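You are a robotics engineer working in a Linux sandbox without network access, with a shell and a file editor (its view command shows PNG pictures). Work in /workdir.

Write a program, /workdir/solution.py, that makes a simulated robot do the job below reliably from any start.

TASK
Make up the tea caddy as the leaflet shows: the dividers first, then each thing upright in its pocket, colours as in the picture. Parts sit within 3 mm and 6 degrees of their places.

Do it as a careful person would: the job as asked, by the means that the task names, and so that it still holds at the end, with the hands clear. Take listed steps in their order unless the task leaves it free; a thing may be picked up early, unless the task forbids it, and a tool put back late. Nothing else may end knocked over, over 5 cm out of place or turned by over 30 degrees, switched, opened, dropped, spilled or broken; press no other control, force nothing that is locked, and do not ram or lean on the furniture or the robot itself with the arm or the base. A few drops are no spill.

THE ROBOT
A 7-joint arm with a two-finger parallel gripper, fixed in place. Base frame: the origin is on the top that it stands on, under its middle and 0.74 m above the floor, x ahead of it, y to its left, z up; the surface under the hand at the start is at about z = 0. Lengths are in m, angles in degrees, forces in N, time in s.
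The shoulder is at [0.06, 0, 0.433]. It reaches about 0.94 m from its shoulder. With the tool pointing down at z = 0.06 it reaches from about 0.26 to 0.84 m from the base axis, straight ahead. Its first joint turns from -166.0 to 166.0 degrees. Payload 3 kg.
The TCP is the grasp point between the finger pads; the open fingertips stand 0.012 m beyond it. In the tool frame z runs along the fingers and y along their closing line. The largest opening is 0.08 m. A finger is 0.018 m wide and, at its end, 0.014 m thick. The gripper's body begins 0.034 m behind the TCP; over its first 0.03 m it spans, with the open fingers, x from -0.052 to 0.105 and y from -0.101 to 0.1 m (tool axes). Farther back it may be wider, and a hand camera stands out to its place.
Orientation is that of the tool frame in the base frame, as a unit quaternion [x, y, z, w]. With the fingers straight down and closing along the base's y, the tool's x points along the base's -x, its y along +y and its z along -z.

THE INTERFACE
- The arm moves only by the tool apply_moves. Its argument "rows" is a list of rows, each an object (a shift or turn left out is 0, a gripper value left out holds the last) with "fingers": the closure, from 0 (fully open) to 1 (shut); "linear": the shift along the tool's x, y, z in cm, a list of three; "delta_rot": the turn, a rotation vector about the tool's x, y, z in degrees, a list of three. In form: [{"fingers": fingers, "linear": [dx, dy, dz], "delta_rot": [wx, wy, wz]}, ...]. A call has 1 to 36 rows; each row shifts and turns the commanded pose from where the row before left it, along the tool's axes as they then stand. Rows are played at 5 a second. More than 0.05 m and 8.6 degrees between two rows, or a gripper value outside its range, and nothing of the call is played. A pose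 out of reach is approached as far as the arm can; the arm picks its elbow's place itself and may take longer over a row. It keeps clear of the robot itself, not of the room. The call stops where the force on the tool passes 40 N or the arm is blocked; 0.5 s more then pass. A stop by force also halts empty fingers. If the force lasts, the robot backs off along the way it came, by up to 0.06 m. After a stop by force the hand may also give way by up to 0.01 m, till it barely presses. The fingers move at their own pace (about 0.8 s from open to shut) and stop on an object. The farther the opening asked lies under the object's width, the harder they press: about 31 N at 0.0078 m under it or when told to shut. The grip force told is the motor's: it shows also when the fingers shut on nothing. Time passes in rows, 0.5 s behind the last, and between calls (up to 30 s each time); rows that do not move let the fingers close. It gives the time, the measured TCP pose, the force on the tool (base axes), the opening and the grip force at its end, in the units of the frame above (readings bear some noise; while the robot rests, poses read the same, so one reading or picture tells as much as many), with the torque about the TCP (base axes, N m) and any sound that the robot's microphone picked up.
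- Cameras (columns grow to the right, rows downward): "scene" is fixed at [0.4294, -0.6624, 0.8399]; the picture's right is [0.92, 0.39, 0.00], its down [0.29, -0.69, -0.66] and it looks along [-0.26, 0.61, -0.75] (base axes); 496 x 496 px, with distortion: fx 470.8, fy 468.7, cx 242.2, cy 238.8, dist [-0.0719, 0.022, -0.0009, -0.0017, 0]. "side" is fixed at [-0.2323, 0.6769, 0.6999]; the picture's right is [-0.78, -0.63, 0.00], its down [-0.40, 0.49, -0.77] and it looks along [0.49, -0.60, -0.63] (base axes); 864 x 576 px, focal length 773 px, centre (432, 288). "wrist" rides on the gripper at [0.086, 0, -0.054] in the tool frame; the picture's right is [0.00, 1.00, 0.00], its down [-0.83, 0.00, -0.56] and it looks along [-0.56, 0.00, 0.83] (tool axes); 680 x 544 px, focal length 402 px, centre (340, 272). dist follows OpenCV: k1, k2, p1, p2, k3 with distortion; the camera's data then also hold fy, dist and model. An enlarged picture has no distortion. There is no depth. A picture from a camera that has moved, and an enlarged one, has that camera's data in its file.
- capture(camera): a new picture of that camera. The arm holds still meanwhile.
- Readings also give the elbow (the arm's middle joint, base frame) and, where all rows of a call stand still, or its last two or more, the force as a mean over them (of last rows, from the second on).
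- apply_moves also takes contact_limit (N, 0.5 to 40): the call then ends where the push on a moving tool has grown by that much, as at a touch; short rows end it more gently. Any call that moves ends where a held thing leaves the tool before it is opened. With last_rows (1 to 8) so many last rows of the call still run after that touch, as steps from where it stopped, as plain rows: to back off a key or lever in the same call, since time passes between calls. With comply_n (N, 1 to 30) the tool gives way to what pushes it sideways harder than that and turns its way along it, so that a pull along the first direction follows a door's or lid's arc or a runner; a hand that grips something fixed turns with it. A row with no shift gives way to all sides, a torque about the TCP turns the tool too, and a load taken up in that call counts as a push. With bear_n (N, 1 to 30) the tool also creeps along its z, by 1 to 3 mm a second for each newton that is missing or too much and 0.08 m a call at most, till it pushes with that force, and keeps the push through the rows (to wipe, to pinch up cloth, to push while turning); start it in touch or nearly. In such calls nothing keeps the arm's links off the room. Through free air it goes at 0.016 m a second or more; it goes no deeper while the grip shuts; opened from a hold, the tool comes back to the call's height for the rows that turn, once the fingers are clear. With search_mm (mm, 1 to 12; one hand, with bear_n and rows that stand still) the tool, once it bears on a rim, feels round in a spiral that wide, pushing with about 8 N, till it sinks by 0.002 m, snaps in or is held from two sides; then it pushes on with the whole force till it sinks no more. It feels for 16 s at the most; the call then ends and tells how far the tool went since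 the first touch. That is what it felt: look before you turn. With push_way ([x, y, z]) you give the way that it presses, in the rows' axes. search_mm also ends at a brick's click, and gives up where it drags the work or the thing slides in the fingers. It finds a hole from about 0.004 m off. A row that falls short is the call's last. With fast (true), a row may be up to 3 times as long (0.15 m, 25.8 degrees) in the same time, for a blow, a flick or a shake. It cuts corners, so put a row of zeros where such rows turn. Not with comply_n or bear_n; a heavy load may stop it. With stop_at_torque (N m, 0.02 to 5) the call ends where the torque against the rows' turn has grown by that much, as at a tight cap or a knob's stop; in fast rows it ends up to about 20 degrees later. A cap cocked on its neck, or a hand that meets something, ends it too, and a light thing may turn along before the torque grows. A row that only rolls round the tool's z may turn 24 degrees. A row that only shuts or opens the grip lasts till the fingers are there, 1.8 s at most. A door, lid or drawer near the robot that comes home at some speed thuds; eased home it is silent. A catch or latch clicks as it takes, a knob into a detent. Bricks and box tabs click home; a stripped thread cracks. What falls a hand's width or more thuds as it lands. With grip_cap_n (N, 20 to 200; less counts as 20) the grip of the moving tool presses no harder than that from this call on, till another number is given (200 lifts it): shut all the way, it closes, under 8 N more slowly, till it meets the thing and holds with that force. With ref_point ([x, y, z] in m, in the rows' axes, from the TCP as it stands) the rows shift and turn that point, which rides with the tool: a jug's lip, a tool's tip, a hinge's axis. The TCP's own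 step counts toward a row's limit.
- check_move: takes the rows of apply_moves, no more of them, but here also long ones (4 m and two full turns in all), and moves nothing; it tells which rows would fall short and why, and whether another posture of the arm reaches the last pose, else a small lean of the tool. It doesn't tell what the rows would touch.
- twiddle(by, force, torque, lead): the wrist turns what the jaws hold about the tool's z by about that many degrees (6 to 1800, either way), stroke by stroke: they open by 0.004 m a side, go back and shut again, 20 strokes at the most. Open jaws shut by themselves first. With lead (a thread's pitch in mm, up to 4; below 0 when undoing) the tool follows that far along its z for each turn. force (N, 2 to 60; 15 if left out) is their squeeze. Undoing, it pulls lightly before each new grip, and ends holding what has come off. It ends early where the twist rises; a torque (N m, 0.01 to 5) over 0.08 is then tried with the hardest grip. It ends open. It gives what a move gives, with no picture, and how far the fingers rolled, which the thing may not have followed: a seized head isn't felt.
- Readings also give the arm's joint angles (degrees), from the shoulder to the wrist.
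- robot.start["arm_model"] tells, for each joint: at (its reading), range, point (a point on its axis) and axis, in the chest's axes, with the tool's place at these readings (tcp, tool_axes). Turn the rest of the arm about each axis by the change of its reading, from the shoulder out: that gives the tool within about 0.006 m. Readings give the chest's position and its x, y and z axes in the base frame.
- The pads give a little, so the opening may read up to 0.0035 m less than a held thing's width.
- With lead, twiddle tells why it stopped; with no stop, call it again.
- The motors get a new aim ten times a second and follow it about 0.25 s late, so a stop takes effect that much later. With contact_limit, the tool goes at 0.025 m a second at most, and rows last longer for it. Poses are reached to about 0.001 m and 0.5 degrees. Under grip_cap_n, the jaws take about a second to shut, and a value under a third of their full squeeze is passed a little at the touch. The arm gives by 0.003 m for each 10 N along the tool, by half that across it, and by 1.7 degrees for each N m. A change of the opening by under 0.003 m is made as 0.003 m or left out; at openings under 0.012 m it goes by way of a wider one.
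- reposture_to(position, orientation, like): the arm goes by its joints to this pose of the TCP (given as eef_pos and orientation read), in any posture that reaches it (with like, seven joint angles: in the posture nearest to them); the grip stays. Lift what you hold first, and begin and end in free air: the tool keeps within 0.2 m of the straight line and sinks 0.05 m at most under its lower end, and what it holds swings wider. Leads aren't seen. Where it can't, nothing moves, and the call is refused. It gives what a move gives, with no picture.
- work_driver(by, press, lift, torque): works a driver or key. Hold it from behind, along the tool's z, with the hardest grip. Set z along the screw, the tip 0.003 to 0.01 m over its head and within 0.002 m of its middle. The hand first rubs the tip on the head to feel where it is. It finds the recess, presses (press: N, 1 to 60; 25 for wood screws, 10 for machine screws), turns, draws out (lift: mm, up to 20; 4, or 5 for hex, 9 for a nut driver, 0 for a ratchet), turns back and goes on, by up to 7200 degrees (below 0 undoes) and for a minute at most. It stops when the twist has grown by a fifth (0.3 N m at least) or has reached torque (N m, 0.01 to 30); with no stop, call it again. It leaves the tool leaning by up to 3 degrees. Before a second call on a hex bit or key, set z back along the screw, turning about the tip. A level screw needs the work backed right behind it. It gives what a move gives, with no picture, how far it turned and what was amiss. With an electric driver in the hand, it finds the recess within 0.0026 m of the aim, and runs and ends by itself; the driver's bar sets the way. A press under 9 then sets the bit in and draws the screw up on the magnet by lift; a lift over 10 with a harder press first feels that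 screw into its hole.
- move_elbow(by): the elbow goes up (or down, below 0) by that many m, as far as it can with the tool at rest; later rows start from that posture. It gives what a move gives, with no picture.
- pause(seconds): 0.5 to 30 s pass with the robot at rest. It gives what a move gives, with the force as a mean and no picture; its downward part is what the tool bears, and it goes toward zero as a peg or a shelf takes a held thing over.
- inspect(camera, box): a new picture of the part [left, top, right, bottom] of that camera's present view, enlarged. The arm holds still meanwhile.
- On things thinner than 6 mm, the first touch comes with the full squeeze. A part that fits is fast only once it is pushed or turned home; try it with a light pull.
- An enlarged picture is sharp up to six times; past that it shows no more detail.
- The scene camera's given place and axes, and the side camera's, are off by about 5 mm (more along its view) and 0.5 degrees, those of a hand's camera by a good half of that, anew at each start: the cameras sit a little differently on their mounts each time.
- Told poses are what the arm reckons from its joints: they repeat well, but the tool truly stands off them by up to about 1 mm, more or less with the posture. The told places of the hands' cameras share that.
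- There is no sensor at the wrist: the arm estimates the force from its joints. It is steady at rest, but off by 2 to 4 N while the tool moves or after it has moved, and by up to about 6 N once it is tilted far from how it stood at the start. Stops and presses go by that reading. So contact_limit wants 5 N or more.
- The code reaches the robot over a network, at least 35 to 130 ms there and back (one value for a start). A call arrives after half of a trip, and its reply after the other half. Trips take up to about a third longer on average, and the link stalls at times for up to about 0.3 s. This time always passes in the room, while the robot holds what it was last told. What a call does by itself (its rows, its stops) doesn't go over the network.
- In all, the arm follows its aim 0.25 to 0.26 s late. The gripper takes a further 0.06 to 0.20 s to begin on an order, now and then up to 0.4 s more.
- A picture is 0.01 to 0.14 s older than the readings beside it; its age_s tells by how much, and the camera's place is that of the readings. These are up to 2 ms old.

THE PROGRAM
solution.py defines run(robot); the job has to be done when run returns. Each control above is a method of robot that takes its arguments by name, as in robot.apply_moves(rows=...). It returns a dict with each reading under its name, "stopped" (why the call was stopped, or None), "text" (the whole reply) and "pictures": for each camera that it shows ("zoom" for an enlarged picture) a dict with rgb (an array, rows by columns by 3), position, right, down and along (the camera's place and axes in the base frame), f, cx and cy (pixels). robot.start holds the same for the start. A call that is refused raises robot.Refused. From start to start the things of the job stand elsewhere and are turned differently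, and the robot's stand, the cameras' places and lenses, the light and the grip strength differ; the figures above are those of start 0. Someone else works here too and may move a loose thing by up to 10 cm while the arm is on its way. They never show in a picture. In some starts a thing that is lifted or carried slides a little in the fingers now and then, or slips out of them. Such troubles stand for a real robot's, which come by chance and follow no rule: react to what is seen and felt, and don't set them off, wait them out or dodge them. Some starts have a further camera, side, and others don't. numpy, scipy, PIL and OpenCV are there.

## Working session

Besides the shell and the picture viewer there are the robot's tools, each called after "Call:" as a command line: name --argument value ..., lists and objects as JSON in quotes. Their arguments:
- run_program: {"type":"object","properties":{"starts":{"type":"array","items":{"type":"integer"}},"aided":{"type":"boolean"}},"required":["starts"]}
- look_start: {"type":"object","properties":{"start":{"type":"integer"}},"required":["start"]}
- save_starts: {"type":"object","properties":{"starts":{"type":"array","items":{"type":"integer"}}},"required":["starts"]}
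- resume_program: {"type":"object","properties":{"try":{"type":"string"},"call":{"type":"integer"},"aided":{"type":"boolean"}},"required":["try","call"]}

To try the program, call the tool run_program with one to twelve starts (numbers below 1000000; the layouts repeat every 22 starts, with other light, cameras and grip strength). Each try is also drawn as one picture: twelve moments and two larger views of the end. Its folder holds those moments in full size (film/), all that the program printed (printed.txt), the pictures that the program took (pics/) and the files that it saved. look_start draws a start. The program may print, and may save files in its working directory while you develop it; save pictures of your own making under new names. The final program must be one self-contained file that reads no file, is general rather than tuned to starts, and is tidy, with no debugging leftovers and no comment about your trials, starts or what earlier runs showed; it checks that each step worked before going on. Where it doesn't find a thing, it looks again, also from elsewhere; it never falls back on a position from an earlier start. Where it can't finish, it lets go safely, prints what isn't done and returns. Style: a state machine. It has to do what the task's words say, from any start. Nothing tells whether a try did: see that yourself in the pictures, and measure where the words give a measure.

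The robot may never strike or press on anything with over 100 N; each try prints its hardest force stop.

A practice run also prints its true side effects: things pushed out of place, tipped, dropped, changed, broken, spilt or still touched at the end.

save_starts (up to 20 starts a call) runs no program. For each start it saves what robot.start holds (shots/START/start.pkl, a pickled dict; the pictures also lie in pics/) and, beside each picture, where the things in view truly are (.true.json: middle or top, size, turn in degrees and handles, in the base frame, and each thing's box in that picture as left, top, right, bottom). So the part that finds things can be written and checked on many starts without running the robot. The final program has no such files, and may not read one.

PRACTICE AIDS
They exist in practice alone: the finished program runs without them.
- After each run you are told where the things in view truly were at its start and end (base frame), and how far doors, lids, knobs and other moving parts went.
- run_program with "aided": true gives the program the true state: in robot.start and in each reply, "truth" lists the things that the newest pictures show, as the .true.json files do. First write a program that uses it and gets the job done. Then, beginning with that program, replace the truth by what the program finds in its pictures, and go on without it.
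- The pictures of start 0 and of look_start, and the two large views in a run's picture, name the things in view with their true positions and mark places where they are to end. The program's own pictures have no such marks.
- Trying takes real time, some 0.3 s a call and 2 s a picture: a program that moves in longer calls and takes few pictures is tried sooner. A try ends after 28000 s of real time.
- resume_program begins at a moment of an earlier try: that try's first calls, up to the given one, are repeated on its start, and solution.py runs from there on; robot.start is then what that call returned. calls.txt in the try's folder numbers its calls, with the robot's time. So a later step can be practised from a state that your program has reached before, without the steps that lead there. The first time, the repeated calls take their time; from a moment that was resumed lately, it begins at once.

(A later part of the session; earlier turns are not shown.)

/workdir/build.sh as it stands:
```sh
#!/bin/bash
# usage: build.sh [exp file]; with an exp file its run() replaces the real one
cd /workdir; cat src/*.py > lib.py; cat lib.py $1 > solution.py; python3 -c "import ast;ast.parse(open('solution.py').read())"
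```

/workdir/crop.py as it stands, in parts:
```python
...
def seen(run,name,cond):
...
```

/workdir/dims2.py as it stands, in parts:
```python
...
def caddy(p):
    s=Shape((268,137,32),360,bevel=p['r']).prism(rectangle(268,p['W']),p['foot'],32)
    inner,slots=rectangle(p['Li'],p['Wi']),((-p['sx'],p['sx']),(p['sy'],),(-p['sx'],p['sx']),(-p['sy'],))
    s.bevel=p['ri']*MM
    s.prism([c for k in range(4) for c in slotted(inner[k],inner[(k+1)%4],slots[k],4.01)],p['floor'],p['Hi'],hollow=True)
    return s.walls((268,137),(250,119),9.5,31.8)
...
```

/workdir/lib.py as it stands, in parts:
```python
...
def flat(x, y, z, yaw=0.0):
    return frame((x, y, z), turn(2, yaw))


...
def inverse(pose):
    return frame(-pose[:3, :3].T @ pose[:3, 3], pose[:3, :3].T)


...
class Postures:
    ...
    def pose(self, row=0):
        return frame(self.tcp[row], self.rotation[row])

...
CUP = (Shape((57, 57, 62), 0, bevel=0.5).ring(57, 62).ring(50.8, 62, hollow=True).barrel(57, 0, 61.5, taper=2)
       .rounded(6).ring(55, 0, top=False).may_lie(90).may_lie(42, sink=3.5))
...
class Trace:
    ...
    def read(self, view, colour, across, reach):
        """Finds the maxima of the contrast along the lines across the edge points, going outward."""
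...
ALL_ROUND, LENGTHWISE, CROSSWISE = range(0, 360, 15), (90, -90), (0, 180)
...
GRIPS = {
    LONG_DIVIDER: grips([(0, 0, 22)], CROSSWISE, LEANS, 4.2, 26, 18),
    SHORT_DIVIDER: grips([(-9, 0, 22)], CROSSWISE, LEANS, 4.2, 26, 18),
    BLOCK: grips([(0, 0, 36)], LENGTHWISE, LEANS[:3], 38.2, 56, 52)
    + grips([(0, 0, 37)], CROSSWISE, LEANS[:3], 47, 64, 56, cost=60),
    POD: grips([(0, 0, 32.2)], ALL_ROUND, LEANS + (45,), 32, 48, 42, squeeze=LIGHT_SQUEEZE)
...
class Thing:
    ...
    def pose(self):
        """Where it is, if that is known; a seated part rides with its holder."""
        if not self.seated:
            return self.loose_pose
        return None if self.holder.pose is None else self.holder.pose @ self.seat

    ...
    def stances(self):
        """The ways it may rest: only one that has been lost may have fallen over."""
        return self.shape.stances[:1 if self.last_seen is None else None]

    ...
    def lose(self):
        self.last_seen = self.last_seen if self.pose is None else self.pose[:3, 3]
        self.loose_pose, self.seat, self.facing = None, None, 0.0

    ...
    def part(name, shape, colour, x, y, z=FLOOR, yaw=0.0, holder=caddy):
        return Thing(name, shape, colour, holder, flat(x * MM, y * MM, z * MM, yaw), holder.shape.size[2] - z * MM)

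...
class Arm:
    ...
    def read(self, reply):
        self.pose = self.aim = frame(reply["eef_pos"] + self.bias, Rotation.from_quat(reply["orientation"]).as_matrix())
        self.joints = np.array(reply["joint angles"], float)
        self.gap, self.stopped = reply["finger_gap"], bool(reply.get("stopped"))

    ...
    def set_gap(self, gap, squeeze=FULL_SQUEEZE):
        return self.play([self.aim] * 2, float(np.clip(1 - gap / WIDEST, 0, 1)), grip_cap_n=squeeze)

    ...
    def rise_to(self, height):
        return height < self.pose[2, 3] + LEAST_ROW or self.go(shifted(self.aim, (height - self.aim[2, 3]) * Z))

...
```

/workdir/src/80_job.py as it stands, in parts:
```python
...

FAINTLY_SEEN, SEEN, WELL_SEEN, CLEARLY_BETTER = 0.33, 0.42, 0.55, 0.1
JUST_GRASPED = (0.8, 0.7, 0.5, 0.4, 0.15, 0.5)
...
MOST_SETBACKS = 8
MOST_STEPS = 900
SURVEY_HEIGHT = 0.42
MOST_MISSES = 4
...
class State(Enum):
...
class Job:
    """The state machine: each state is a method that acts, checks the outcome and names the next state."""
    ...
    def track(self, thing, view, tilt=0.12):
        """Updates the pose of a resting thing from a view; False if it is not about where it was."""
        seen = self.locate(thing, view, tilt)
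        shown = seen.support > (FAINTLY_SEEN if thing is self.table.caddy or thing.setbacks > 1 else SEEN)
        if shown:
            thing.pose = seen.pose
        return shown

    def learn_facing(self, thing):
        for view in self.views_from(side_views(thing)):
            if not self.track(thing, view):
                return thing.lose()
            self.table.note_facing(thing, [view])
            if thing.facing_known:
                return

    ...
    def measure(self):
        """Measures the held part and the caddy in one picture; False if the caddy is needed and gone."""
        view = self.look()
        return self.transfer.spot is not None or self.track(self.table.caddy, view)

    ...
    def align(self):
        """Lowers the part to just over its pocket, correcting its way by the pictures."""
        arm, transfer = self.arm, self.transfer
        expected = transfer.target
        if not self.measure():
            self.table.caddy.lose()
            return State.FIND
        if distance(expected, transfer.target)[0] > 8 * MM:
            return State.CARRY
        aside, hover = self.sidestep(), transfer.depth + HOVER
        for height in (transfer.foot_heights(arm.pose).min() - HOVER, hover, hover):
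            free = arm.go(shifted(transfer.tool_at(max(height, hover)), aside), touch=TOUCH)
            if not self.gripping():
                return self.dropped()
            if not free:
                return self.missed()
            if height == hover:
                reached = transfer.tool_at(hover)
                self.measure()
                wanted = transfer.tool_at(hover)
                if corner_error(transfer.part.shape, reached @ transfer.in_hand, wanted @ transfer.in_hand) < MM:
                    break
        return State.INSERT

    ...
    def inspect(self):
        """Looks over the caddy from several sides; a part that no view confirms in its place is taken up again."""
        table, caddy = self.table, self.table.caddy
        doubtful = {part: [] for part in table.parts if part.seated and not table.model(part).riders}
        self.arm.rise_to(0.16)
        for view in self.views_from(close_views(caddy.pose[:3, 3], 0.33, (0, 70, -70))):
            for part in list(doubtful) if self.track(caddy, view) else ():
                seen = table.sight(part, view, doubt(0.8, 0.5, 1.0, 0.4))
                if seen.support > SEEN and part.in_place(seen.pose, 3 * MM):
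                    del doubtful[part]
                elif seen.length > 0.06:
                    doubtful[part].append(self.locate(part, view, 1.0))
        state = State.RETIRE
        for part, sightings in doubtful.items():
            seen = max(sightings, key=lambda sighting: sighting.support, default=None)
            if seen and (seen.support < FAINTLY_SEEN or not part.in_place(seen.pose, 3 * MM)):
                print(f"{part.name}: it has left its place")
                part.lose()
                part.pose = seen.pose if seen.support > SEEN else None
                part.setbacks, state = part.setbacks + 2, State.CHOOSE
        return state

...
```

```bash
cd /workdir && python3 summ.py runs/038* | grep -v "caddy sup \[0.4" | grep -v "held sup" | cut -c1-170; grep -A22 "did not come up" runs/038_start308/printed.txt | cut -c1-170
```

```text
== runs/038_start302
   right cup None
   FIND  #23 t=32 cpu=32
   RELEASE left cup #429 |  p153 left cup sup [0.46 0.45] len 358 moved [-0.45 -0.35 0.46 0. ] err [-0.92 -0.1 -0.75] yaw 0.00 tilt 0.04/0
    insp long divider sup 0.35 len 271 off [ 0.06 0.36 0.02 -0.27 0.5 0.43]
    insp long divider sup 0.34 len 310 off [-0.04 -0.53 0.18 0.12 0.22 0.09]
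    insp long divider sup 0.30 len 263 off [-0.64 0.41 -0.07 -0.33 -0.33 -0.18]
   The tea caddy is made up. 
   FINAL OK worst 2.1 
   END calls 469 pics 166 t=630 cpu=107 refused 2
== runs/038_start304
   right divider None  facing 0.0
   pod block None
   sugar pot None
   FIND  #23 t=30 cpu=31
   INSERT green carton #365 circles 1.2@19.8
    insp lid sup 0.33 len 386 off [ 1.61 -0.51 -0.19 0.01 0.12 -0.23]
   The tea caddy is made up. 
   FINAL OK worst 1.5 
   END calls 496 pics 172 t=648 cpu=105 refused 9
== runs/038_start307
   APPROACH long divider #23 |  p8 long divider sup [0.86 0.86] len 504 moved [ 0.98 -2.22 -0.08 -0.21] err [ 1.34 -0.33 -1.4 ] yaw 0.05 tilt 0.03/0
   The tea caddy is made up. 
   FINAL OK worst 1.8 
   END calls 453 pics 162 t=639 cpu=95 refused 4
== runs/038_start308
   right divider None  facing 0.0
   sugar pot None
   FIND  #23 t=31 cpu=31
   CHOOSE long divider #77 |  p26 left divider sup [0.46 0.46] len 377 moved [-0.08 -0.13 -0.05 -0.27] err [-0.09 0.79 0.56] yaw 0.06 tilt 0.02/0
    insp long divider sup 0.31 len 306 off [ 0.31 -0.43 0.05 0.22 0.07 0.07]
   The tea caddy is made up. 
   FINAL OK worst 1.6 
   END calls 492 pics 169 t=668 cpu=111 refused 5
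```

```bash
cd /workdir && grep -h "insp " runs/0[23]*/printed.txt | awk '{for(i=1;i<=NF;i++) if($i=="sup") print $(i+1)}' | sort -n | head -20 | tr '\n' ' '; python3 - <<'EOF'
def sub(path, old, new):
    s=open(path).read(); assert s.count(old)==1, (path, old, s.count(old)); open(path,'w').write(s.replace(old,new))
sub('src/80_job.py','FAINTLY_SEEN, SEEN, WELL_SEEN, CLEARLY_BETTER = 0.33, 0.42, 0.55, 0.1','UNSEEN, FAINTLY_SEEN, SEEN, WELL_SEEN, CLEARLY_BETTER = 0.22, 0.33, 0.42, 0.55, 0.1')
sub('src/80_job.py','if seen and (seen.support < FAINTLY_SEEN or not','if seen and (seen.support < UNSEEN or not')
import pickle
L=pickle.load(open('runs/037_start308/log.pkl','rb')); e=L[-1]
poses={k:(None if v is None else v.round(5).tolist()) for k,v in e['poses'].items()}
open('/tmp/res.py','w').write('''

POSES = %r
RES_MOUNT = %r
def resumed(self):
    t = self.table; self.slid = True
    self.arm.mount = np.array(RES_MOUNT); self.arm.rise_to(0.2); self.arm.set_gap(0.074)
    for th in t.things:
        if POSES[th.name] is not None: th.pose = np.array(POSES[th.name]); th.facing = 5
    for p in t.parts[:-1]: p.seat = inverse(p.holder.pose) @ p.pose
    t.parts[-1].last_seen = np.array([0.26, -0.22, 0.0])
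    t.free_spots = [np.array([x, y, 0.004]) for x, y in ((0.37, -0.159), (0.37, -0.223), (0.276, -0.336), (0.188, -0.327), (0.273, -0.26), (0.269, -0.15))]
    return State.CHOOSE
Job.survey = resumed
''' % (poses, e['mount'].tolist()))
EOF
cat exp/trace.py /tmp/res.py > /tmp/e.py; ./build.sh /tmp/e.py; sed -n '490,512p' runs/036_start308/calls.txt | tr '\n' ';'
```

```text
0.19 0.26 0.30 0.30 0.31 0.31 0.31 0.32 0.32 0.33 0.34 0.35 0.35 0.35 0.35 0.36 0.36 0.38 0.39 0.39 490 656.1 s apply_moves;491 656.1 s capture;492 659.3 s reposture_to;493 660.3 s apply_moves;494 660.4 s capture;495 664.2 s reposture_to;496 665.2 s apply_moves;497 665.3 s capture;498 668.5 s reposture_to;499 670.3 s reposture_to;500 672.0 s apply_moves;501 672.1 s capture;502 674.1 s reposture_to;503 675.1 s apply_moves;504 675.2 s capture;505 677.6 s reposture_to;506 679.6 s reposture_to;507 680.6 s apply_moves;508 680.7 s capture;509 682.7 s reposture_to;510 683.6 s apply_moves;511 683.7 s capture;512 687.0 s reposture_to;
```

Call:
resume_program --try "runs/037_start308" --call 462 --aided true

```text
start 308: the program ran to its end; ended at 10140 s after 7769 calls; force stops 0; side effects: none; picture: runs/039_start308/film.png
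truly, at the start (base frame, m): tea caddy middle [0.282, 0.048, 0.016], turned -87.0 degrees; long divider middle [0.39, 0.355, 0.015], turned -90.0 degrees; sugar pot lid middle [0.31, 0.285, 0.018], turned -90.0 degrees; short divider middle [0.34, 0.42, 0.015], turned -90.0 degrees; short divider middle [0.29, 0.42, 0.015], turned -90.0 degrees; purple coffee pod middle [0.375, -0.364, 0.02], turned 89.0 degrees; gold coffee pod middle [0.102, -0.414, 0.016], turned -68.0 degrees; teal coffee pod middle [0.134, -0.297, 0.016], turned -96.0 degrees; sugar pot middle [0.21, 0.285, 0.024], turned -90.0 degrees; pod block middle [0.21, 0.417, 0.021], turned -90.0 degrees; tea cup middle [0.269, -0.15, 0.035], turned -18.0 degrees; tea cup middle [0.273, -0.26, 0.035], turned -90.0 degrees; mint tea carton middle [0.276, -0.336, 0.036], turned 84.0 degrees; breakfast tea carton middle [0.188, -0.327, 0.036], turned -164.0 degrees; camomile tea carton middle [0.37, -0.159, 0.036], turned -90.0 degrees; jasmine tea carton middle [0.37, -0.223, 0.036], turned -90.0 degrees
truly, at the end (base frame, m): tea caddy middle [0.282, 0.048, 0.016], turned -87.0 degrees; long divider middle [0.29, 0.048, 0.021], turned -87.0 degrees; sugar pot lid middle [0.256, 0.047, 0.057], turned -88.0 degrees; short divider middle [0.279, 0.106, 0.021], turned 3.0 degrees; short divider middle [0.286, -0.01, 0.021], turned 3.0 degrees; purple coffee pod middle [0.318, 0.05, 0.044], turned 61.0 degrees; gold coffee pod middle [0.316, 0.087, 0.044], turned -6.0 degrees; teal coffee pod middle [0.319, 0.016, 0.044], turned -4.0 degrees; sugar pot middle [0.256, 0.047, 0.03], turned -87.0 degrees; pod block middle [0.317, 0.051, 0.027], turned 93.0 degrees; tea cup middle [0.25, 0.139, 0.041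], turned -16.0 degrees; tea cup middle [0.26, -0.046, 0.041], turned -136.0 degrees; mint tea carton middle [0.321, -0.028, 0.06], turned 93.0 degrees; breakfast tea carton middle [0.311, 0.159, 0.042], turned -87.0 degrees; camomile tea carton middle [0.313, 0.127, 0.042], turned -87.0 degrees; jasmine tea carton middle [0.323, -0.061, 0.043], turned -87.0 degrees
                                                                                                                                                                                                                                                                                                                                                                                                                                                                         
                                                                                                                                                                                                                                                                                                                                                                                                                                                                                                                                                                                                                                                                                                                                                                                                                                                                                                                                                                                                                                                                                                                                                                                                                                                                                                                                                                                                                                                                                                                                                                                                                                     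                                                                                                                                                                                                                                                                                                                                                                                                                                          

END calls 7769 pics 1593 t=10140 cpu=401
```

```bash
cd /workdir && head -120 runs/039_start308/printed.txt | cut -c1-190; grep -c . runs/039_start308/printed.txt; grep -v "^   \|^[A-Z_]* .*#" runs/039_start308/printed.txt | sort | uniq -c | sort -rn | head -20 | cut -c1-150
```

```text
SURVEY  #0 t=0 cpu=0 
   mount [ 4.11  0.97  0.25  0.1  -0.25 -0.06]
   caddy [282.67  48.51  -0.24] -87.0 facing 5.0
   leaflet [445.38  59.12   1.09] -88.2 
   tub None  
   long divider [289.98  49.13   9.74] -87.0 
   left divider [279.34 106.24   9.75] 3.0 facing 5.0
   right divider [286.23  -9.22   9.78] 3.0 facing 5.0
   pod block [317.13  50.7    9.67] -87.4 
   purple pod [318.1   50.73  27.67] -87.4 
   gold pod [316.07  86.9   27.66] -87.4 
   teal pod [318.84  16.56  27.68] -87.4 
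   red carton [310.79 159.58   9.64] -87.0 
   yellow carton [313.57 128.13   9.65] -86.9 
   blue carton [322.63 -56.75   9.71] -86.9 
   green carton [321.5  -25.17   9.69] -87.0 
   sugar pot [256.39  46.74   9.83] -86.8 
   lid [257.06  46.64  42.83] -87.1 
   left cup [250.5  139.33   9.81] -87.0 
   right cup None  
CHOOSE  #1 t=620 cpu=0 
FIND  #1 t=620 cpu=0 
CHOOSE  #18 t=643 cpu=7 
   plan right cup grip [-8.   -0.01 31.14] yaw 360 lean -89 cost 187 spot
APPROACH right cup #18 t=643 cpu=10 
   p6 right cup sup [0.8  0.81] len 264 moved [ 1.07 -0.2   0.32 -0.17] err [ 0.18  1.03 -0.13] yaw 0.00 tilt 88.76/88
   p7 right cup sup [0.83 0.84] len 250 moved [0.19 0.13 0.39 0.38] err [0.21 1.03 0.09] yaw 0.00 tilt 89.07/88
GRASP right cup #25 t=658 cpu=10 
   p9 held sup [0.69 0.74] gap 54.9 d [-0.15 -0.6  -0.31 -0.21  0.07 -0.27] err [ 0.28  1.13 -0.29] yaw 0.00 tilt 89.08/89
   p10 held sup [0.8  0.82] gap 54.9 d [-0.14 -0.54 -0.27 -0.22  0.08 -0.18] err [0.64 1.43 0.37] yaw 0.00 tilt 89.15/89
CARRY right cup #31 t=665 cpu=10 
   #32 reposture_to REFUSED it found no way there; nothing moved [-70.8  22.3  33.7 153.3 122.2 -14.4  67.6] -> [-76.39  19.8   30.26 148.87  37.2    2.67 -45.11]
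STAND_UP right cup #36 t=675 cpu=10 
   p11 held sup [0.78 0.78] gap 54.9 d [-0.15 -0.55 -0.28 -0.22  0.16 -0.19] err [0.1  1.35 0.33] yaw 0.00 tilt 88.90/88
right cup: set down, to be gripped anew
CHOOSE right cup #42 t=684 cpu=10 
FIND  #42 t=684 cpu=10 
CHOOSE  #59 t=715 cpu=18 
   plan right cup grip [-5.97  0.   40.93] yaw 180 lean 84 cost 120 spot
APPROACH right cup #59 t=715 cpu=20 
   p17 right cup sup [0.68 0.68] len 373 moved [ 0.34 -0.12 -0.79  0.31] err [-0.54  1.45  0.66] yaw 0.00 tilt 88.69/88
   p18 right cup sup [0.67 0.67] len 380 moved [ 0.27 -1.05 -0.5  -0.36] err [-0.13  0.53  0.08] yaw 0.00 tilt 88.84/88
GRASP right cup #65 t=728 cpu=21 
   p20 held sup [0.84 0.85] gap 54.9 d [-0.69  0.01 -0.8   0.04 -0.27 -0.46] err [-0.27  0.51 -0.15] yaw 0.00 tilt 88.97/88
   p21 held sup [0.71 0.7 ] gap 54.9 d [-0.76  0.05 -0.76  0.04 -0.28 -0.51] err [-0.88  0.61  0.27] yaw 0.00 tilt 88.90/88
CARRY right cup #71 t=735 cpu=21 
STAND_UP right cup #74 t=740 cpu=21 
   p22 held sup [0.85 0.85] gap 54.9 d [-0.89  0.09 -1.24  0.04 -0.72 -0.56] err [0.46 0.25 0.34] yaw 0.00 tilt 21.96/21
right cup: set down, to be gripped anew
CHOOSE right cup #80 t=749 cpu=22 
FIND  #80 t=749 cpu=22 
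CHOOSE  #94 t=768 cpu=29 
   plan right cup grip [ 0.  0. 65.] yaw 150 lean 12 cost 323 
APPROACH right cup #94 t=768 cpu=37 
   p27 right cup sup [0.78 0.79] len 409 moved [0.26 2.36 0.55 0.  ] err [0.66 0.88 0.71] yaw 0.00 tilt 0.14/0
   p28 right cup sup [0.69 0.69] len 417 moved [ 0.15 -0.04 -0.25 -0.  ] err [0.83 0.82 0.46] yaw 0.00 tilt 0.10/0
GRASP right cup #101 t=789 cpu=37 
   p30 held sup [0.72 0.73] gap 56.1 d [-0.05 -0.11 -0.32 -0.29  0.1  -0.13] err [1.36 1.   0.07] yaw 0.00 tilt 0.35/0
   p31 held sup [0.58 0.59] gap 56.1 d [-0.09 -0.33 -0.25 -0.18  0.14 -0.11] err [ 1.17  1.46 -0.58] yaw 0.00 tilt 0.33/0
CARRY right cup #107 t=795 cpu=37 
ALIGN right cup #110 t=803 cpu=38 
   p32 held sup [0.63 0.64] gap 56.1 d [-0.15 -0.29 -0.3  -0.17  0.15 -0.11] err [ 0.02  0.22 -0.08] yaw 0.00 tilt 0.10/0
   p32 caddy sup [0.4  0.41] len 1793 moved [-0.86  0.14  0.07 -0.1 ] err [-0.17  0.68 -0.17] yaw -0.06 tilt 0.13/0
   p33 held sup [0.71 0.72] gap 56.1 d [-0.11 -0.21 -0.45 -0.22  0.11 -0.12] err [0.43 0.81 0.4 ] yaw 0.00 tilt 0.05/0
   p33 caddy sup [0.44 0.44] len 1160 moved [-0.09 -0.11  0.98  0.13] err [-0.21  0.52  0.81] yaw 0.07 tilt 0.23/0
INSERT right cup #114 t=807 cpu=39 
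   #119 apply_moves stopped: stopped in row 11: touch z=0.0747 F=[0.0, 1.1, 2.6] gap=0.0561
   inserted [ 0.42 -0.03 -0.31 -0.1  -0.07 -0.27] F [0.0, 1.1, 2.6]
RELEASE right cup #119 t=813 cpu=40 
   p36 right cup sup [0.66 0.66] len 417 moved [ 0.16  0.16 -0.31  0.  ] err [-0.09  0.65  0.44] yaw 0.00 tilt 0.43/0
   p36 caddy sup [0.36 0.36] len 2423 moved [ 0.51  0.11 -0.34 -0.17] err [0.26 0.68 0.47] yaw -0.10 tilt 0.13/0
   seat [ 0.1   0.31  0.    0.    0.   -0.  ]
CHOOSE right cup #122 t=816 cpu=40 
INSPECT  #122 t=816 cpu=40 
   p37 caddy sup [0.45 0.45] len 3760 moved [ 0.09  0.11 -0.19  0.08] err [0.33 0.76 0.28] yaw -0.02 tilt 0.01/0
     insp long divider sup 0.34 len 255 off [-0.56 -0.11 -0.03 -0.02  0.27  0.36]
     insp blue carton sup 0.39 len 171 off [ 4.82  0.11  0.42 -0.18  3.46 -0.1 ]
     insp green carton sup 0.45 len 127 off [-13.55   0.69  -1.6    0.14  -0.64   0.15]
   p38 caddy sup [0.43 0.43] len 3532 moved [ 0.4   0.13 -0.65  0.02] err [ 0.76  0.9  -0.37] yaw 0.01 tilt 0.09/0
     insp long divider sup 0.42 len 219 off [ 0.56  0.2  -0.01 -0.07  0.74  0.59]
     insp blue carton sup 0.09 len 99 off [-1.49  0.24  0.04 -0.39 -0.    0.01]
     insp green carton sup 0.22 len 127 off [ 0.13  1.35  0.04 -0.69  0.79  0.1 ]
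   p39 caddy sup [0.45 0.45] len 3548 moved [-0.56  0.12 -0.34 -0.05] err [ 0.17  1.02 -0.72] yaw -0.05 tilt 0.06/0
     insp long divider sup 0.36 len 233 off [-0.63 -0.3  -0.04  0.06  0.49  0.51]
     insp blue carton sup 0.09 len 159 off [-1.52 -0.02  0.06 -0.28 -0.01  0.07]
     insp green carton sup 0.26 len 135 off [-0.02  1.37 -0.   -0.71  0.66  0.03]
blue carton: it has left its place
green carton: it has left its place
CHOOSE  #133 t=833 cpu=43 
FIND  #133 t=833 cpu=43 
CHOOSE  #139 t=840 cpu=43 
   p42 blue carton sup [0.32 0.35] len 230 moved [0. 0. 0. 0.] err [ 0.1  -0.9  -0.25] yaw -0.14 tilt 1.33/5
FIND  #142 t=845 cpu=44 
CHOOSE  #148 t=854 cpu=44 
   #150 reposture_to REFUSED it found no way there; nothing moved [-98.7  44.8  92.4 158.2 -65.4  61.9 -73.4] -> [ -99.27   19.61   71.53  162.9   -69.04   17.03 -145.  ]
   #152 reposture_to REFUSED it found no way there; nothing moved [ -98.9   31.9   81.7  160.5  -66.9   39.  -109.6] -> [ -99.27   19.61   71.53  162.9   -69.04   17.03 -145.  ]
   #154 reposture_to REFUSED it found no way there; nothing moved [ -99.2   25.3   76.6  161.9  -67.9   27.5 -127.5] -> [ -99.27   19.61   71.53  162.9   -69.04   17.03 -145.  ]
   #155 reposture_to REFUSED it found no way there; nothing moved [ -99.2   25.3   76.6  161.9  -67.9   27.5 -127.5] -> [ -99.18   22.83   74.14  162.28  -68.59   22.72 -136.05]
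   p45 blue carton sup [0.29 0.34] len 230 moved [0. 0. 0. 0.] err [ 0.11 -1.32 -0.32] yaw 0.07 tilt 1.44/5
FIND  #159 t=865 cpu=44 
CHOOSE  #167 t=875 cpu=45 
   p48 blue carton sup [0.32 0.34] len 230 moved [0. 0. 0. 0.] err [ 0.44 -0.88 -0.35] yaw -0.16 tilt 1.29/5
FIND  #170 t=880 cpu=45 
CHOOSE  #176 t=889 cpu=45 
   p51 blue carton sup [0.31 0.33] len 230 moved [0. 0. 0. 0.] err [ 0.03 -0.93 -0.48] yaw -0.10 tilt 1.27/5
FIND  #179 t=894 cpu=45 
CHOOSE  #185 t=903 cpu=46 
   p54 blue carton sup [0.31 0.36] len 230 moved [0. 0. 0. 0.] err [ 0.17 -0.93 -0.61] yaw 0.01 tilt 1.33/5
FIND  #188 t=908 cpu=46 
CHOOSE  #191 t=914 cpu=46 
   p56 blue carton sup [0.33 0.33] len 230 moved [0. 0. 0. 0.] err [ 0.2  -0.96 -1.24] yaw -0.40 tilt 1.33/5
FIND  #194 t=919 cpu=46 
CHOOSE  #200 t=928 cpu=47 
   p59 blue carton sup [0.32 0.36] len 230 moved [0. 0. 0. 0.] err [ 0.26 -1.04 -0.44] yaw -0.03 tilt 1.34/5
FIND  #203 t=933 cpu=47 
CHOOSE  #209 t=942 cpu=47 
   #211 reposture_to REFUSED it found no way there; nothing moved [ 77.4 -36.  -85.2 158.8 -60.6  54.6 -77.6] -> [  80.82  -19.58 -108.49  162.89  -69.01   17.01 -145.  ]
   #213 reposture_to REFUSED it found no way there; nothing moved [  78.9  -28.9  -97.2  160.9  -65.7   36.5 -111.3] -> [  80.82  -19.58 -108.49  162.89  -69.01   17.01 -145.  ]
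   #215 reposture_to REFUSED it found no way there; nothing moved [  79.7  -25.2 -102.9  161.7  -68.9   27.6 -126.9] -> [  80.82  -19.58 -108.49  162.89  -69.01   17.01 -145.  ]
   p62 blue carton sup [0.32 0.37] len 230 moved [0. 0. 0. 0.] err [ 0.21 -1.02 -0.48] yaw 0.10 tilt 1.34/5
2736
      2 right cup: set down, to be gripped anew
      1 green carton: it has left its place
      1 blue carton: the hand was stopped over it
      1 blue carton: it has left its place
      1 Not in place: blue carton, green carton
      1 FINAL BAD blue carton 2.6 mm 0 deg tilt 6; green carton 18.0 mm 0 deg tilt 17 worst 18.0
      1 END calls 7769 pics 1593 t=10140 cpu=401
      1 
```

```bash
cd /workdir && python3 - <<'EOF'
import pickle
L=pickle.load(open('runs/039_start308/log.pkl','rb'))
last=None
for e in L:
    s=[(t['name'][:4],t['centre'],t['tilt']) for t in e['truth'] or [] if t['name'][:4] in('mint','jasm')]
    if s!=last and s and e['pic']<45: print(e['pic'],e['call'],s)
    last=s
EOF
grep -n "stopped" runs/039_start308/printed.txt | cut -c1-150 | head; grep -n -B12 -A6 "the hand was stopped over it" runs/039_start308/printed.txt | cut -c1-170; ls runs/039_start308/film
```

```text
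1 4 [('mint', [0.321, -0.028, 0.06], 16), ('jasm', [0.323, -0.061, 0.043], 5)]
67:   #119 apply_moves stopped: stopped in row 11: touch z=0.0747 F=[0.0, 1.1, 2.6] gap=0.0561
255:   #662 apply_moves stopped: stopped in row 4: touch z=0.1058 F=[0.6, -0.3, 3.4] gap=0.0440
256:blue carton: the hand was stopped over it
244-CHOOSE  #634 t=1558 cpu=74 
245-   p187 blue carton sup [0.3  0.35] len 230 moved [0. 0. 0. 0.] err [ 0.32 -1.05 -1.28] yaw -0.27 tilt 1.38/5
246-FIND  #637 t=1564 cpu=74 
247-CHOOSE  #643 t=1572 cpu=74 
248-   p190 blue carton sup [0.33 0.35] len 230 moved [-0.22 -0.75  0.18  0.3 ] err [-0.15 -1.   -0.28] yaw 0.24 tilt 0.04/5
249-   p191 blue carton sup [0.51 0.5 ] len 138 moved [ 0.04 -0.96  0.05 -0.17] err [-0.11 -1.95 -0.23] yaw 0.07 tilt 0.03/5
250-   p192 blue carton sup [0.47 0.47] len 138 moved [ 0.14  0.51 -0.09 -0.05] err [ 0.03 -1.42 -0.32] yaw 0.02 tilt 0.01/5
251-   p193 blue carton sup [0.35 0.41] len 182 moved [ 0.2   0.41 -0.06  0.09] err [ 0.23 -1.02 -0.38] yaw 0.10 tilt 0.01/5
252-   plan blue carton grip [ 0.  0. 65.] yaw 270 lean -0 cost 304 
253-APPROACH blue carton #656 t=1592 cpu=75 
254-   p194 blue carton sup [0.35 0.34] len 234 moved [-0.46 -0.05  0.21  0.19] err [-0.24 -1.08 -0.18] yaw 0.30 tilt 0.03/5
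255-   #662 apply_moves stopped: stopped in row 4: touch z=0.1058 F=[0.6, -0.3, 3.4] gap=0.0440
256:blue carton: the hand was stopped over it
257-CHOOSE blue carton #664 t=1603 cpu=75 
258-   p195 blue carton sup [0.31 0.31] len 230 moved [0. 0. 0. 0.] err [-0.24 -1.08 -0.18] yaw 0.30 tilt 0.03/6
259-FIND  #667 t=1605 cpu=75 
260-CHOOSE  #675 t=1615 cpu=76 
261-   #677 reposture_to REFUSED it found no way there; nothing moved [ 77.  -35.9 -85.1 159.1 -61.   54.2 -77.4] -> [  80.7   -19.57 -108.5   162.89  -68.99   17.   -145
262-   #679 reposture_to REFUSED it found no way there; nothing moved [  79.   -28.9  -97.1  160.8  -65.4   36.8 -111.4] -> [  80.7   -19.57 -108.5   162.89  -68.99   17.
00_0s.png
01_188s.png
02_448s.png
03_1054s.png
04_1597s.png
05_2683s.png
06_3295s.png
07_4488s.png
08_5517s.png
09_7513s.png
10_8765s.png
11_10140s.png
```

```bash
cd /workdir && grep -h " caddy sup" runs/03[2578]*/printed.txt | sed 's/.*sup \[//' | awk '{gsub("]","",$2); print ($1>$2?$1:$2)}' | sort -n | head -12 | tr '\n' ' '; python3 - <<'EOF'
def sub(path, old, new):
    s=open(path).read(); assert s.count(old)==1, (path, old, s.count(old)); open(path,'w').write(s.replace(old,new))
J='src/80_job.py'
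sub(J,'MOST_STEPS = 900','MOST_STEPS = 500')
sub(J,'''            if not self.track(thing, view):
                return thing.lose()
''','''            if not self.track(thing, view):
                thing.setbacks += 1
                return thing.lose()
''')
sub(J,'''        if not self.measure():
            self.table.caddy.lose()
            return State.FIND
''','''        if not self.measure() and transfer.misses < MOST_MISSES // 2:
            transfer.misses += 1
            self.table.caddy.lose()
            return State.FIND
''')
open('exp/tilt.py','w').write('''

TILTED = []
real_survey, real_plan = Job.survey, Job.plan
def cups_only(self):
    out = real_survey(self); self.slid = True
    for p in self.table.parts[:-2]: p.setbacks = 99
    self.table.steps = self.table.steps[-1:]
    return out
def tilt_first(self, part, spot=None, grips=None):
    if part.shape is CUP and spot is None and part not in TILTED:
        stance = CUP.stances[2][1]; rng = np.random.default_rng(int(abs(part.pose[0, 3]) * 1e6))
        for yaw in rng.uniform(0, 360, 12):
            opts = [replace(g, endings=[flat(0, 0, 0, a) for a in ALL_ROUND if abs((stance @ flat(0, 0, 0, a) @ g.tool)[2, 1]) < 0.02]) for g in GRIPS[CUP] if g.held > 0.05]
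            tr = real_plan(self, part, flat(*part.pose[:3, 3], yaw) @ stance, opts)
            if tr: TILTED.append(part); print('   TILT', part.name, yaw); return tr
    return real_plan(self, part, spot, grips)
Job.survey, Job.plan = cups_only, tilt_first
''')
EOF
cat exp/trace.py exp/tilt.py > /tmp/e.py; ./build.sh /tmp/e.py
```

```text
0.42 0.43 0.44 0.44 0.44 0.46 0.46 0.46 0.46 0.46 0.46 0.46 
```

Call:
run_program --starts '[308,309,311]' --aided true

```text
start 308: the program ran to its end; ended at 255 s after 158 calls; force stops 0; side effects: none; picture: runs/040_start308/film.png
truly, at the start (base frame, m): tea caddy middle [0.282, 0.048, 0.016], turned -87.0 degrees; long divider middle [0.39, 0.355, 0.015], turned -90.0 degrees; sugar pot lid middle [0.31, 0.285, 0.018], turned -90.0 degrees; short divider middle [0.34, 0.42, 0.015], turned -90.0 degrees; short divider middle [0.29, 0.42, 0.015], turned -90.0 degrees; purple coffee pod middle [0.375, -0.364, 0.02], turned 89.0 degrees; gold coffee pod middle [0.102, -0.414, 0.016], turned -68.0 degrees; teal coffee pod middle [0.134, -0.297, 0.016], turned -96.0 degrees; sugar pot middle [0.21, 0.285, 0.024], turned -90.0 degrees; pod block middle [0.21, 0.417, 0.021], turned -90.0 degrees; tea cup middle [0.269, -0.15, 0.035], turned -18.0 degrees; tea cup middle [0.273, -0.26, 0.035], turned -90.0 degrees; mint tea carton middle [0.276, -0.336, 0.036], turned 84.0 degrees; breakfast tea carton middle [0.188, -0.327, 0.036], turned -164.0 degrees; camomile tea carton middle [0.37, -0.159, 0.036], turned -90.0 degrees; jasmine tea carton middle [0.37, -0.223, 0.036], turned -90.0 degrees
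truly, at the end (base frame, m): tea caddy middle [0.282, 0.048, 0.016], turned -87.0 degrees; long divider middle [0.39, 0.355, 0.015], turned -90.0 degrees; sugar pot lid middle [0.31, 0.285, 0.018], turned -90.0 degrees; short divider middle [0.34, 0.42, 0.015], turned -90.0 degrees; short divider middle [0.29, 0.42, 0.015], turned -90.0 degrees; purple coffee pod middle [0.375, -0.364, 0.02], turned 89.0 degrees; gold coffee pod middle [0.102, -0.414, 0.016], turned -68.0 degrees; teal coffee pod middle [0.134, -0.297, 0.016], turned -96.0 degrees; sugar pot middle [0.21, 0.285, 0.024], turned -90.0 degrees; pod block middle [0.21, 0.417, 0.021], turned -90.0 degrees; tea cup middle [0.25, 0.139, 0.041], turned -44.0 degrees; tea cup middle [0.26, -0.045, 0.041], turned -22.0 degrees; mint tea carton middle [0.276, -0.336, 0.036], turned 84.0 degrees; breakfast tea carton middle [0.188, -0.327, 0.036], turned -164.0 degrees; camomile tea carton middle [0.37, -0.159, 0.036], turned -90.0 degrees; jasmine tea carton middle [0.37, -0.223, 0.036], turned -90.0 degrees
                                                                                                                                                                                                                                                                                                                                                                                                                                                                               
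                                                                                                                                                                                                                                                                                                                                                                                                                                                                                                                                                                                                                                                                                                                                                                                                                                                                                                                                                                                                                                                                                                                                                                                                                                                                                                                                                                                                                                                                                                                                                                                                                                                                                                                                                                                                                                                                                                                                                                                                                                                                               

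END calls 158 pics 50 t=255 cpu=65

start 309: the program ran to its end; ended at 289 s after 192 calls; force stops 0; side effects: none; picture: runs/040_start309/film.png
truly, at the start (base frame, m): tea caddy middle [0.288, 0.046, 0.016], turned -85.0 degrees; long divider middle [0.39, 0.355, 0.015], turned -90.0 degrees; sugar pot lid middle [0.31, 0.285, 0.018], turned -90.0 degrees; short divider middle [0.34, 0.42, 0.015], turned -90.0 degrees; short divider middle [0.29, 0.42, 0.015], turned -90.0 degrees; purple coffee pod middle [0.242, -0.357, 0.02], turned 14.0 degrees; gold coffee pod middle [0.114, -0.304, 0.016], turned -79.0 degrees; teal coffee pod middle [0.298, -0.363, 0.02], turned 75.0 degrees; sugar pot middle [0.21, 0.285, 0.024], turned -90.0 degrees; pod block middle [0.21, 0.417, 0.021], turned -90.0 degrees; tea cup middle [0.245, -0.183, 0.035], turned 75.0 degrees; tea cup middle [0.273, -0.26, 0.035], turned -90.0 degrees; mint tea carton middle [0.37, -0.351, 0.036], turned -90.0 degrees; breakfast tea carton middle [0.335, -0.295, 0.036], turned 14.0 degrees; camomile tea carton middle [0.37, -0.159, 0.036], turned -90.0 degrees; jasmine tea carton middle [0.37, -0.223, 0.036], turned -90.0 degrees
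truly, at the end (base frame, m): tea caddy middle [0.288, 0.046, 0.016], turned -85.0 degrees; long divider middle [0.39, 0.355, 0.015], turned -90.0 degrees; sugar pot lid middle [0.31, 0.285, 0.018], turned -90.0 degrees; short divider middle [0.34, 0.42, 0.015], turned -90.0 degrees; short divider middle [0.29, 0.42, 0.015], turned -90.0 degrees; purple coffee pod middle [0.242, -0.357, 0.02], turned 14.0 degrees; gold coffee pod middle [0.114, -0.304, 0.016], turned -79.0 degrees; teal coffee pod middle [0.298, -0.363, 0.02], turned 75.0 degrees; sugar pot middle [0.21, 0.285, 0.024], turned -90.0 degrees; pod block middle [0.21, 0.417, 0.021], turned -90.0 degrees; tea cup middle [0.253, 0.136, 0.041], turned -61.0 degrees; tea cup middle [0.269, -0.05, 0.041], turned 175.0 degrees; mint tea carton middle [0.37, -0.351, 0.036], turned -90.0 degrees; breakfast tea carton middle [0.335, -0.295, 0.036], turned 14.0 degrees; camomile tea carton middle [0.37, -0.159, 0.036], turned -90.0 degrees; jasmine tea carton middle [0.37, -0.223, 0.036], turned -90.0 degrees
                                                                                                                                                                                                                                                                                                                                                                                                                                                                               
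                                                                                                                                                                                                                                                                                                                                                                                                                                                                                                                                                                                                                                                                                                                                                                                                                                                                                                                                                                                                                                                                                                                                                                                                                                                                                                                                                                                                                                                                                                                                                                                                                                                                                                                                                                                                                                                                                                                                                                                                                                                                               

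END calls 192 pics 50 t=289 cpu=66

start 311: the program ran to its end; ended at 268 s after 164 calls; force stops 0; side effects: none; picture: runs/040_start311/film.png
truly, at the start (base frame, m): tea caddy middle [0.319, 0.0, 0.016], turned 89.0 degrees; long divider middle [0.39, 0.305, 0.015], turned -90.0 degrees; sugar pot lid middle [0.31, 0.235, 0.018], turned -90.0 degrees; short divider middle [0.34, 0.37, 0.015], turned -90.0 degrees; short divider middle [0.29, 0.37, 0.015], turned -90.0 degrees; purple coffee pod middle [0.202, -0.383, 0.02], turned -84.0 degrees; gold coffee pod middle [0.113, -0.329, 0.016], turned 32.0 degrees; teal coffee pod middle [0.262, -0.403, 0.02], turned -166.0 degrees; sugar pot middle [0.21, 0.235, 0.024], turned -90.0 degrees; pod block middle [0.21, 0.367, 0.021], turned -90.0 degrees; tea cup middle [0.284, -0.197, 0.035], turned -169.0 degrees; tea cup middle [0.273, -0.31, 0.035], turned -90.0 degrees; mint tea carton middle [0.37, -0.401, 0.036], turned -90.0 degrees; breakfast tea carton middle [0.37, -0.337, 0.036], turned -90.0 degrees; camomile tea carton middle [0.37, -0.209, 0.036], turned -90.0 degrees; jasmine tea carton middle [0.37, -0.273, 0.036], turned -90.0 degrees
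truly, at the end (base frame, m): tea caddy middle [0.319, 0.0, 0.016], turned 89.0 degrees; long divider middle [0.39, 0.305, 0.015], turned -90.0 degrees; sugar pot lid middle [0.31, 0.235, 0.018], turned -90.0 degrees; short divider middle [0.34, 0.37, 0.015], turned -90.0 degrees; short divider middle [0.29, 0.37, 0.015], turned -90.0 degrees; purple coffee pod middle [0.202, -0.383, 0.02], turned -84.0 degrees; gold coffee pod middle [0.113, -0.329, 0.016], turned 32.0 degrees; teal coffee pod middle [0.262, -0.403, 0.02], turned -166.0 degrees; sugar pot middle [0.21, 0.235, 0.024], turned -90.0 degrees; pod block middle [0.21, 0.367, 0.021], turned -90.0 degrees; tea cup middle [0.346, -0.094, 0.041], turned 8.0 degrees; tea cup middle [0.348, 0.092, 0.041], turned -26.0 degrees; mint tea carton middle [0.37, -0.401, 0.036], turned -90.0 degrees; breakfast tea carton middle [0.37, -0.337, 0.036], turned -90.0 degrees; camomile tea carton middle [0.37, -0.209, 0.036], turned -90.0 degrees; jasmine tea carton middle [0.37, -0.273, 0.036], turned -90.0 degrees
                                                                                                                                                                                                                                                                                                                                                                                                                                                                               
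                                                                                                                                                                                                                                                                                                                                                                                                                                                                                                                                                                                                                                                                                                                                                                                                                                                                                                                                                                                                                                                                                                                                                                                                                                                                                                                                                                                                                                                                                                                                                                                                                                                                                                                                                                                                                                                                                                                                                                                                                                                                               

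END calls 164 pics 51 t=268 cpu=64
```

```bash
cd /workdir && for r in runs/040*; do echo == $r; grep -A1 "TILT\|plan .* cup\|set down" $r/printed.txt | grep -v "^--\|^APPR\|^CHOOSE" | cut -c1-120; grep "cup sup" $r/printed.txt | grep "tilt [1-9][0-9]" | cut -c1-150; grep "stopped\|cup: " $r/printed.txt | grep -v "set down" | cut -c1-140; done
```

```text
== runs/040_start308
   TILT left cup 324.7925375760234
   plan left cup grip [ 0.  0. 60.] yaw 255 lean -22 cost 444 spot
   plan left cup grip [ 0.  0. 60.] yaw 150 lean -0 cost 203 
   TILT right cup 135.7930277242067
   plan right cup grip [ 0.  0. 60.] yaw 15 lean 24 cost 288 spot
right cup: set down, to be gripped anew
   plan right cup grip [ 0.  0. 60.] yaw 165 lean 24 cost 363 
   p38 right cup sup [0.8  0.81] len 235 moved [-0.46  0.44  0.44  0.02] err [-0.79  0.69  0.97] yaw 0.00 tilt 43.59/43
   p39 right cup sup [0.74 0.7 ] len 254 moved [ 0.18 -0.1  -0.51  0.04] err [-0.63  0.53  0.48] yaw 0.00 tilt 43.51/43
   #37 reposture_to stopped: the held thing left the tool; the commanded pose is now the measured one z=0.1768 F=[-0.1, 1.5, -0.4] gap=0.004
left cup: it slipped out of the fingers
   #75 apply_moves stopped: stopped in row 11: touch z=0.0702 F=[-0.9, 2.7, 1.2] gap=0.0564
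   #143 apply_moves stopped: stopped in row 11: touch z=0.0706 F=[-1.7, 2.2, 2.2] gap=0.0555
== runs/040_start309
   TILT left cup 32.642476935879486
   plan left cup grip [ 0.  0. 60.] yaw 240 lean -12 cost 506 spot
left cup: set down, to be gripped anew
   plan left cup grip [ 0.  0. 60.] yaw 180 lean 34 cost 522 
   TILT right cup 102.92452503938993
   plan right cup grip [ 0.  0. 60.] yaw 180 lean 34 cost 284 spot
right cup: set down, to be gripped anew
   plan right cup grip [ 0.  0. 60.] yaw 360 lean -22 cost 437 
   p18 left cup sup [0.77 0.77] len 253 moved [-0.47  0.17 -0.49  0.5 ] err [ 0.89 -1.31  0.45] yaw 0.00 tilt 46.74/46
   p19 left cup sup [0.78 0.78] len 235 moved [-0.43 -0.36 -0.52 -0.14] err [ 0.57 -1.8  -0.08] yaw 0.00 tilt 46.78/46
   p38 right cup sup [0.63 0.64] len 366 moved [-0.86 -0.3  -1.22 -0.09] err [ 1.29 -1.57  0.52] yaw 0.00 tilt 45.64/45
   p39 right cup sup [0.67 0.68] len 373 moved [-0.14  0.18 -0.59 -0.05] err [ 1.22 -1.44 -0.01] yaw 0.00 tilt 45.47/45
   #100 apply_moves stopped: stopped in row 11: touch z=0.0694 F=[-0.8, 2.0, 3.3] gap=0.0561
   #177 apply_moves stopped: stopped in row 11: touch z=0.0706 F=[-0.5, 0.1, 3.6] gap=0.0561
== runs/040_start311
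   TILT left cup 289.2320134781536
   plan left cup grip [ 0.  0. 65.] yaw 15 lean -22 cost 375 spot
left cup: set down, to be gripped anew
   plan left cup grip [ 0.  0. 60.] yaw 195 lean 34 cost 698 
   TILT right cup 174.16926155841543
   plan right cup grip [ 0.  0. 60.] yaw 270 lean -0 cost 106 spot
right cup: set down, to be gripped anew
   plan right cup grip [ 0.  0. 60.] yaw 360 lean -12 cost 239 
   p19 left cup sup [0.63 0.62] len 253 moved [0.07 1.04 0.48 0.19] err [-0.23  1.53  0.45] yaw 0.00 tilt 46.81/46
   p20 left cup sup [0.75 0.75] len 235 moved [-0.03  0.48 -0.59  0.03] err [-0.23  2.01 -0.15] yaw 0.00 tilt 46.84/46
   p39 right cup sup [0.76 0.75] len 370 moved [ 0.5  -0.61  0.17 -0.09] err [ 0.18  1.33 -0.39] yaw 0.00 tilt 45.37/45
   p40 right cup sup [0.8 0.8] len 365 moved [-0.24  0.09  0.06  0.04] err [-0.02  1.36 -0.29] yaw 0.00 tilt 45.26/45
   #86 apply_moves stopped: stopped in row 11: touch z=0.0697 F=[0.4, 0.2, 0.1] gap=0.0560
   #106 apply_moves stopped: stopped in row 5: touch z=0.0628 F=[-1.2, 1.5, 0.4] gap=0.0552
   #150 apply_moves stopped: stopped in row 11: touch z=0.0696 F=[0.2, 1.6, -0.7] gap=0.0560
```

```bash
cd /workdir && rm -rf old/src_v9 && cp -r src old/src_v9 && ./build.sh exp/trace.py; awk 'length>120' lib.py | head
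```

```text
(no output)
```

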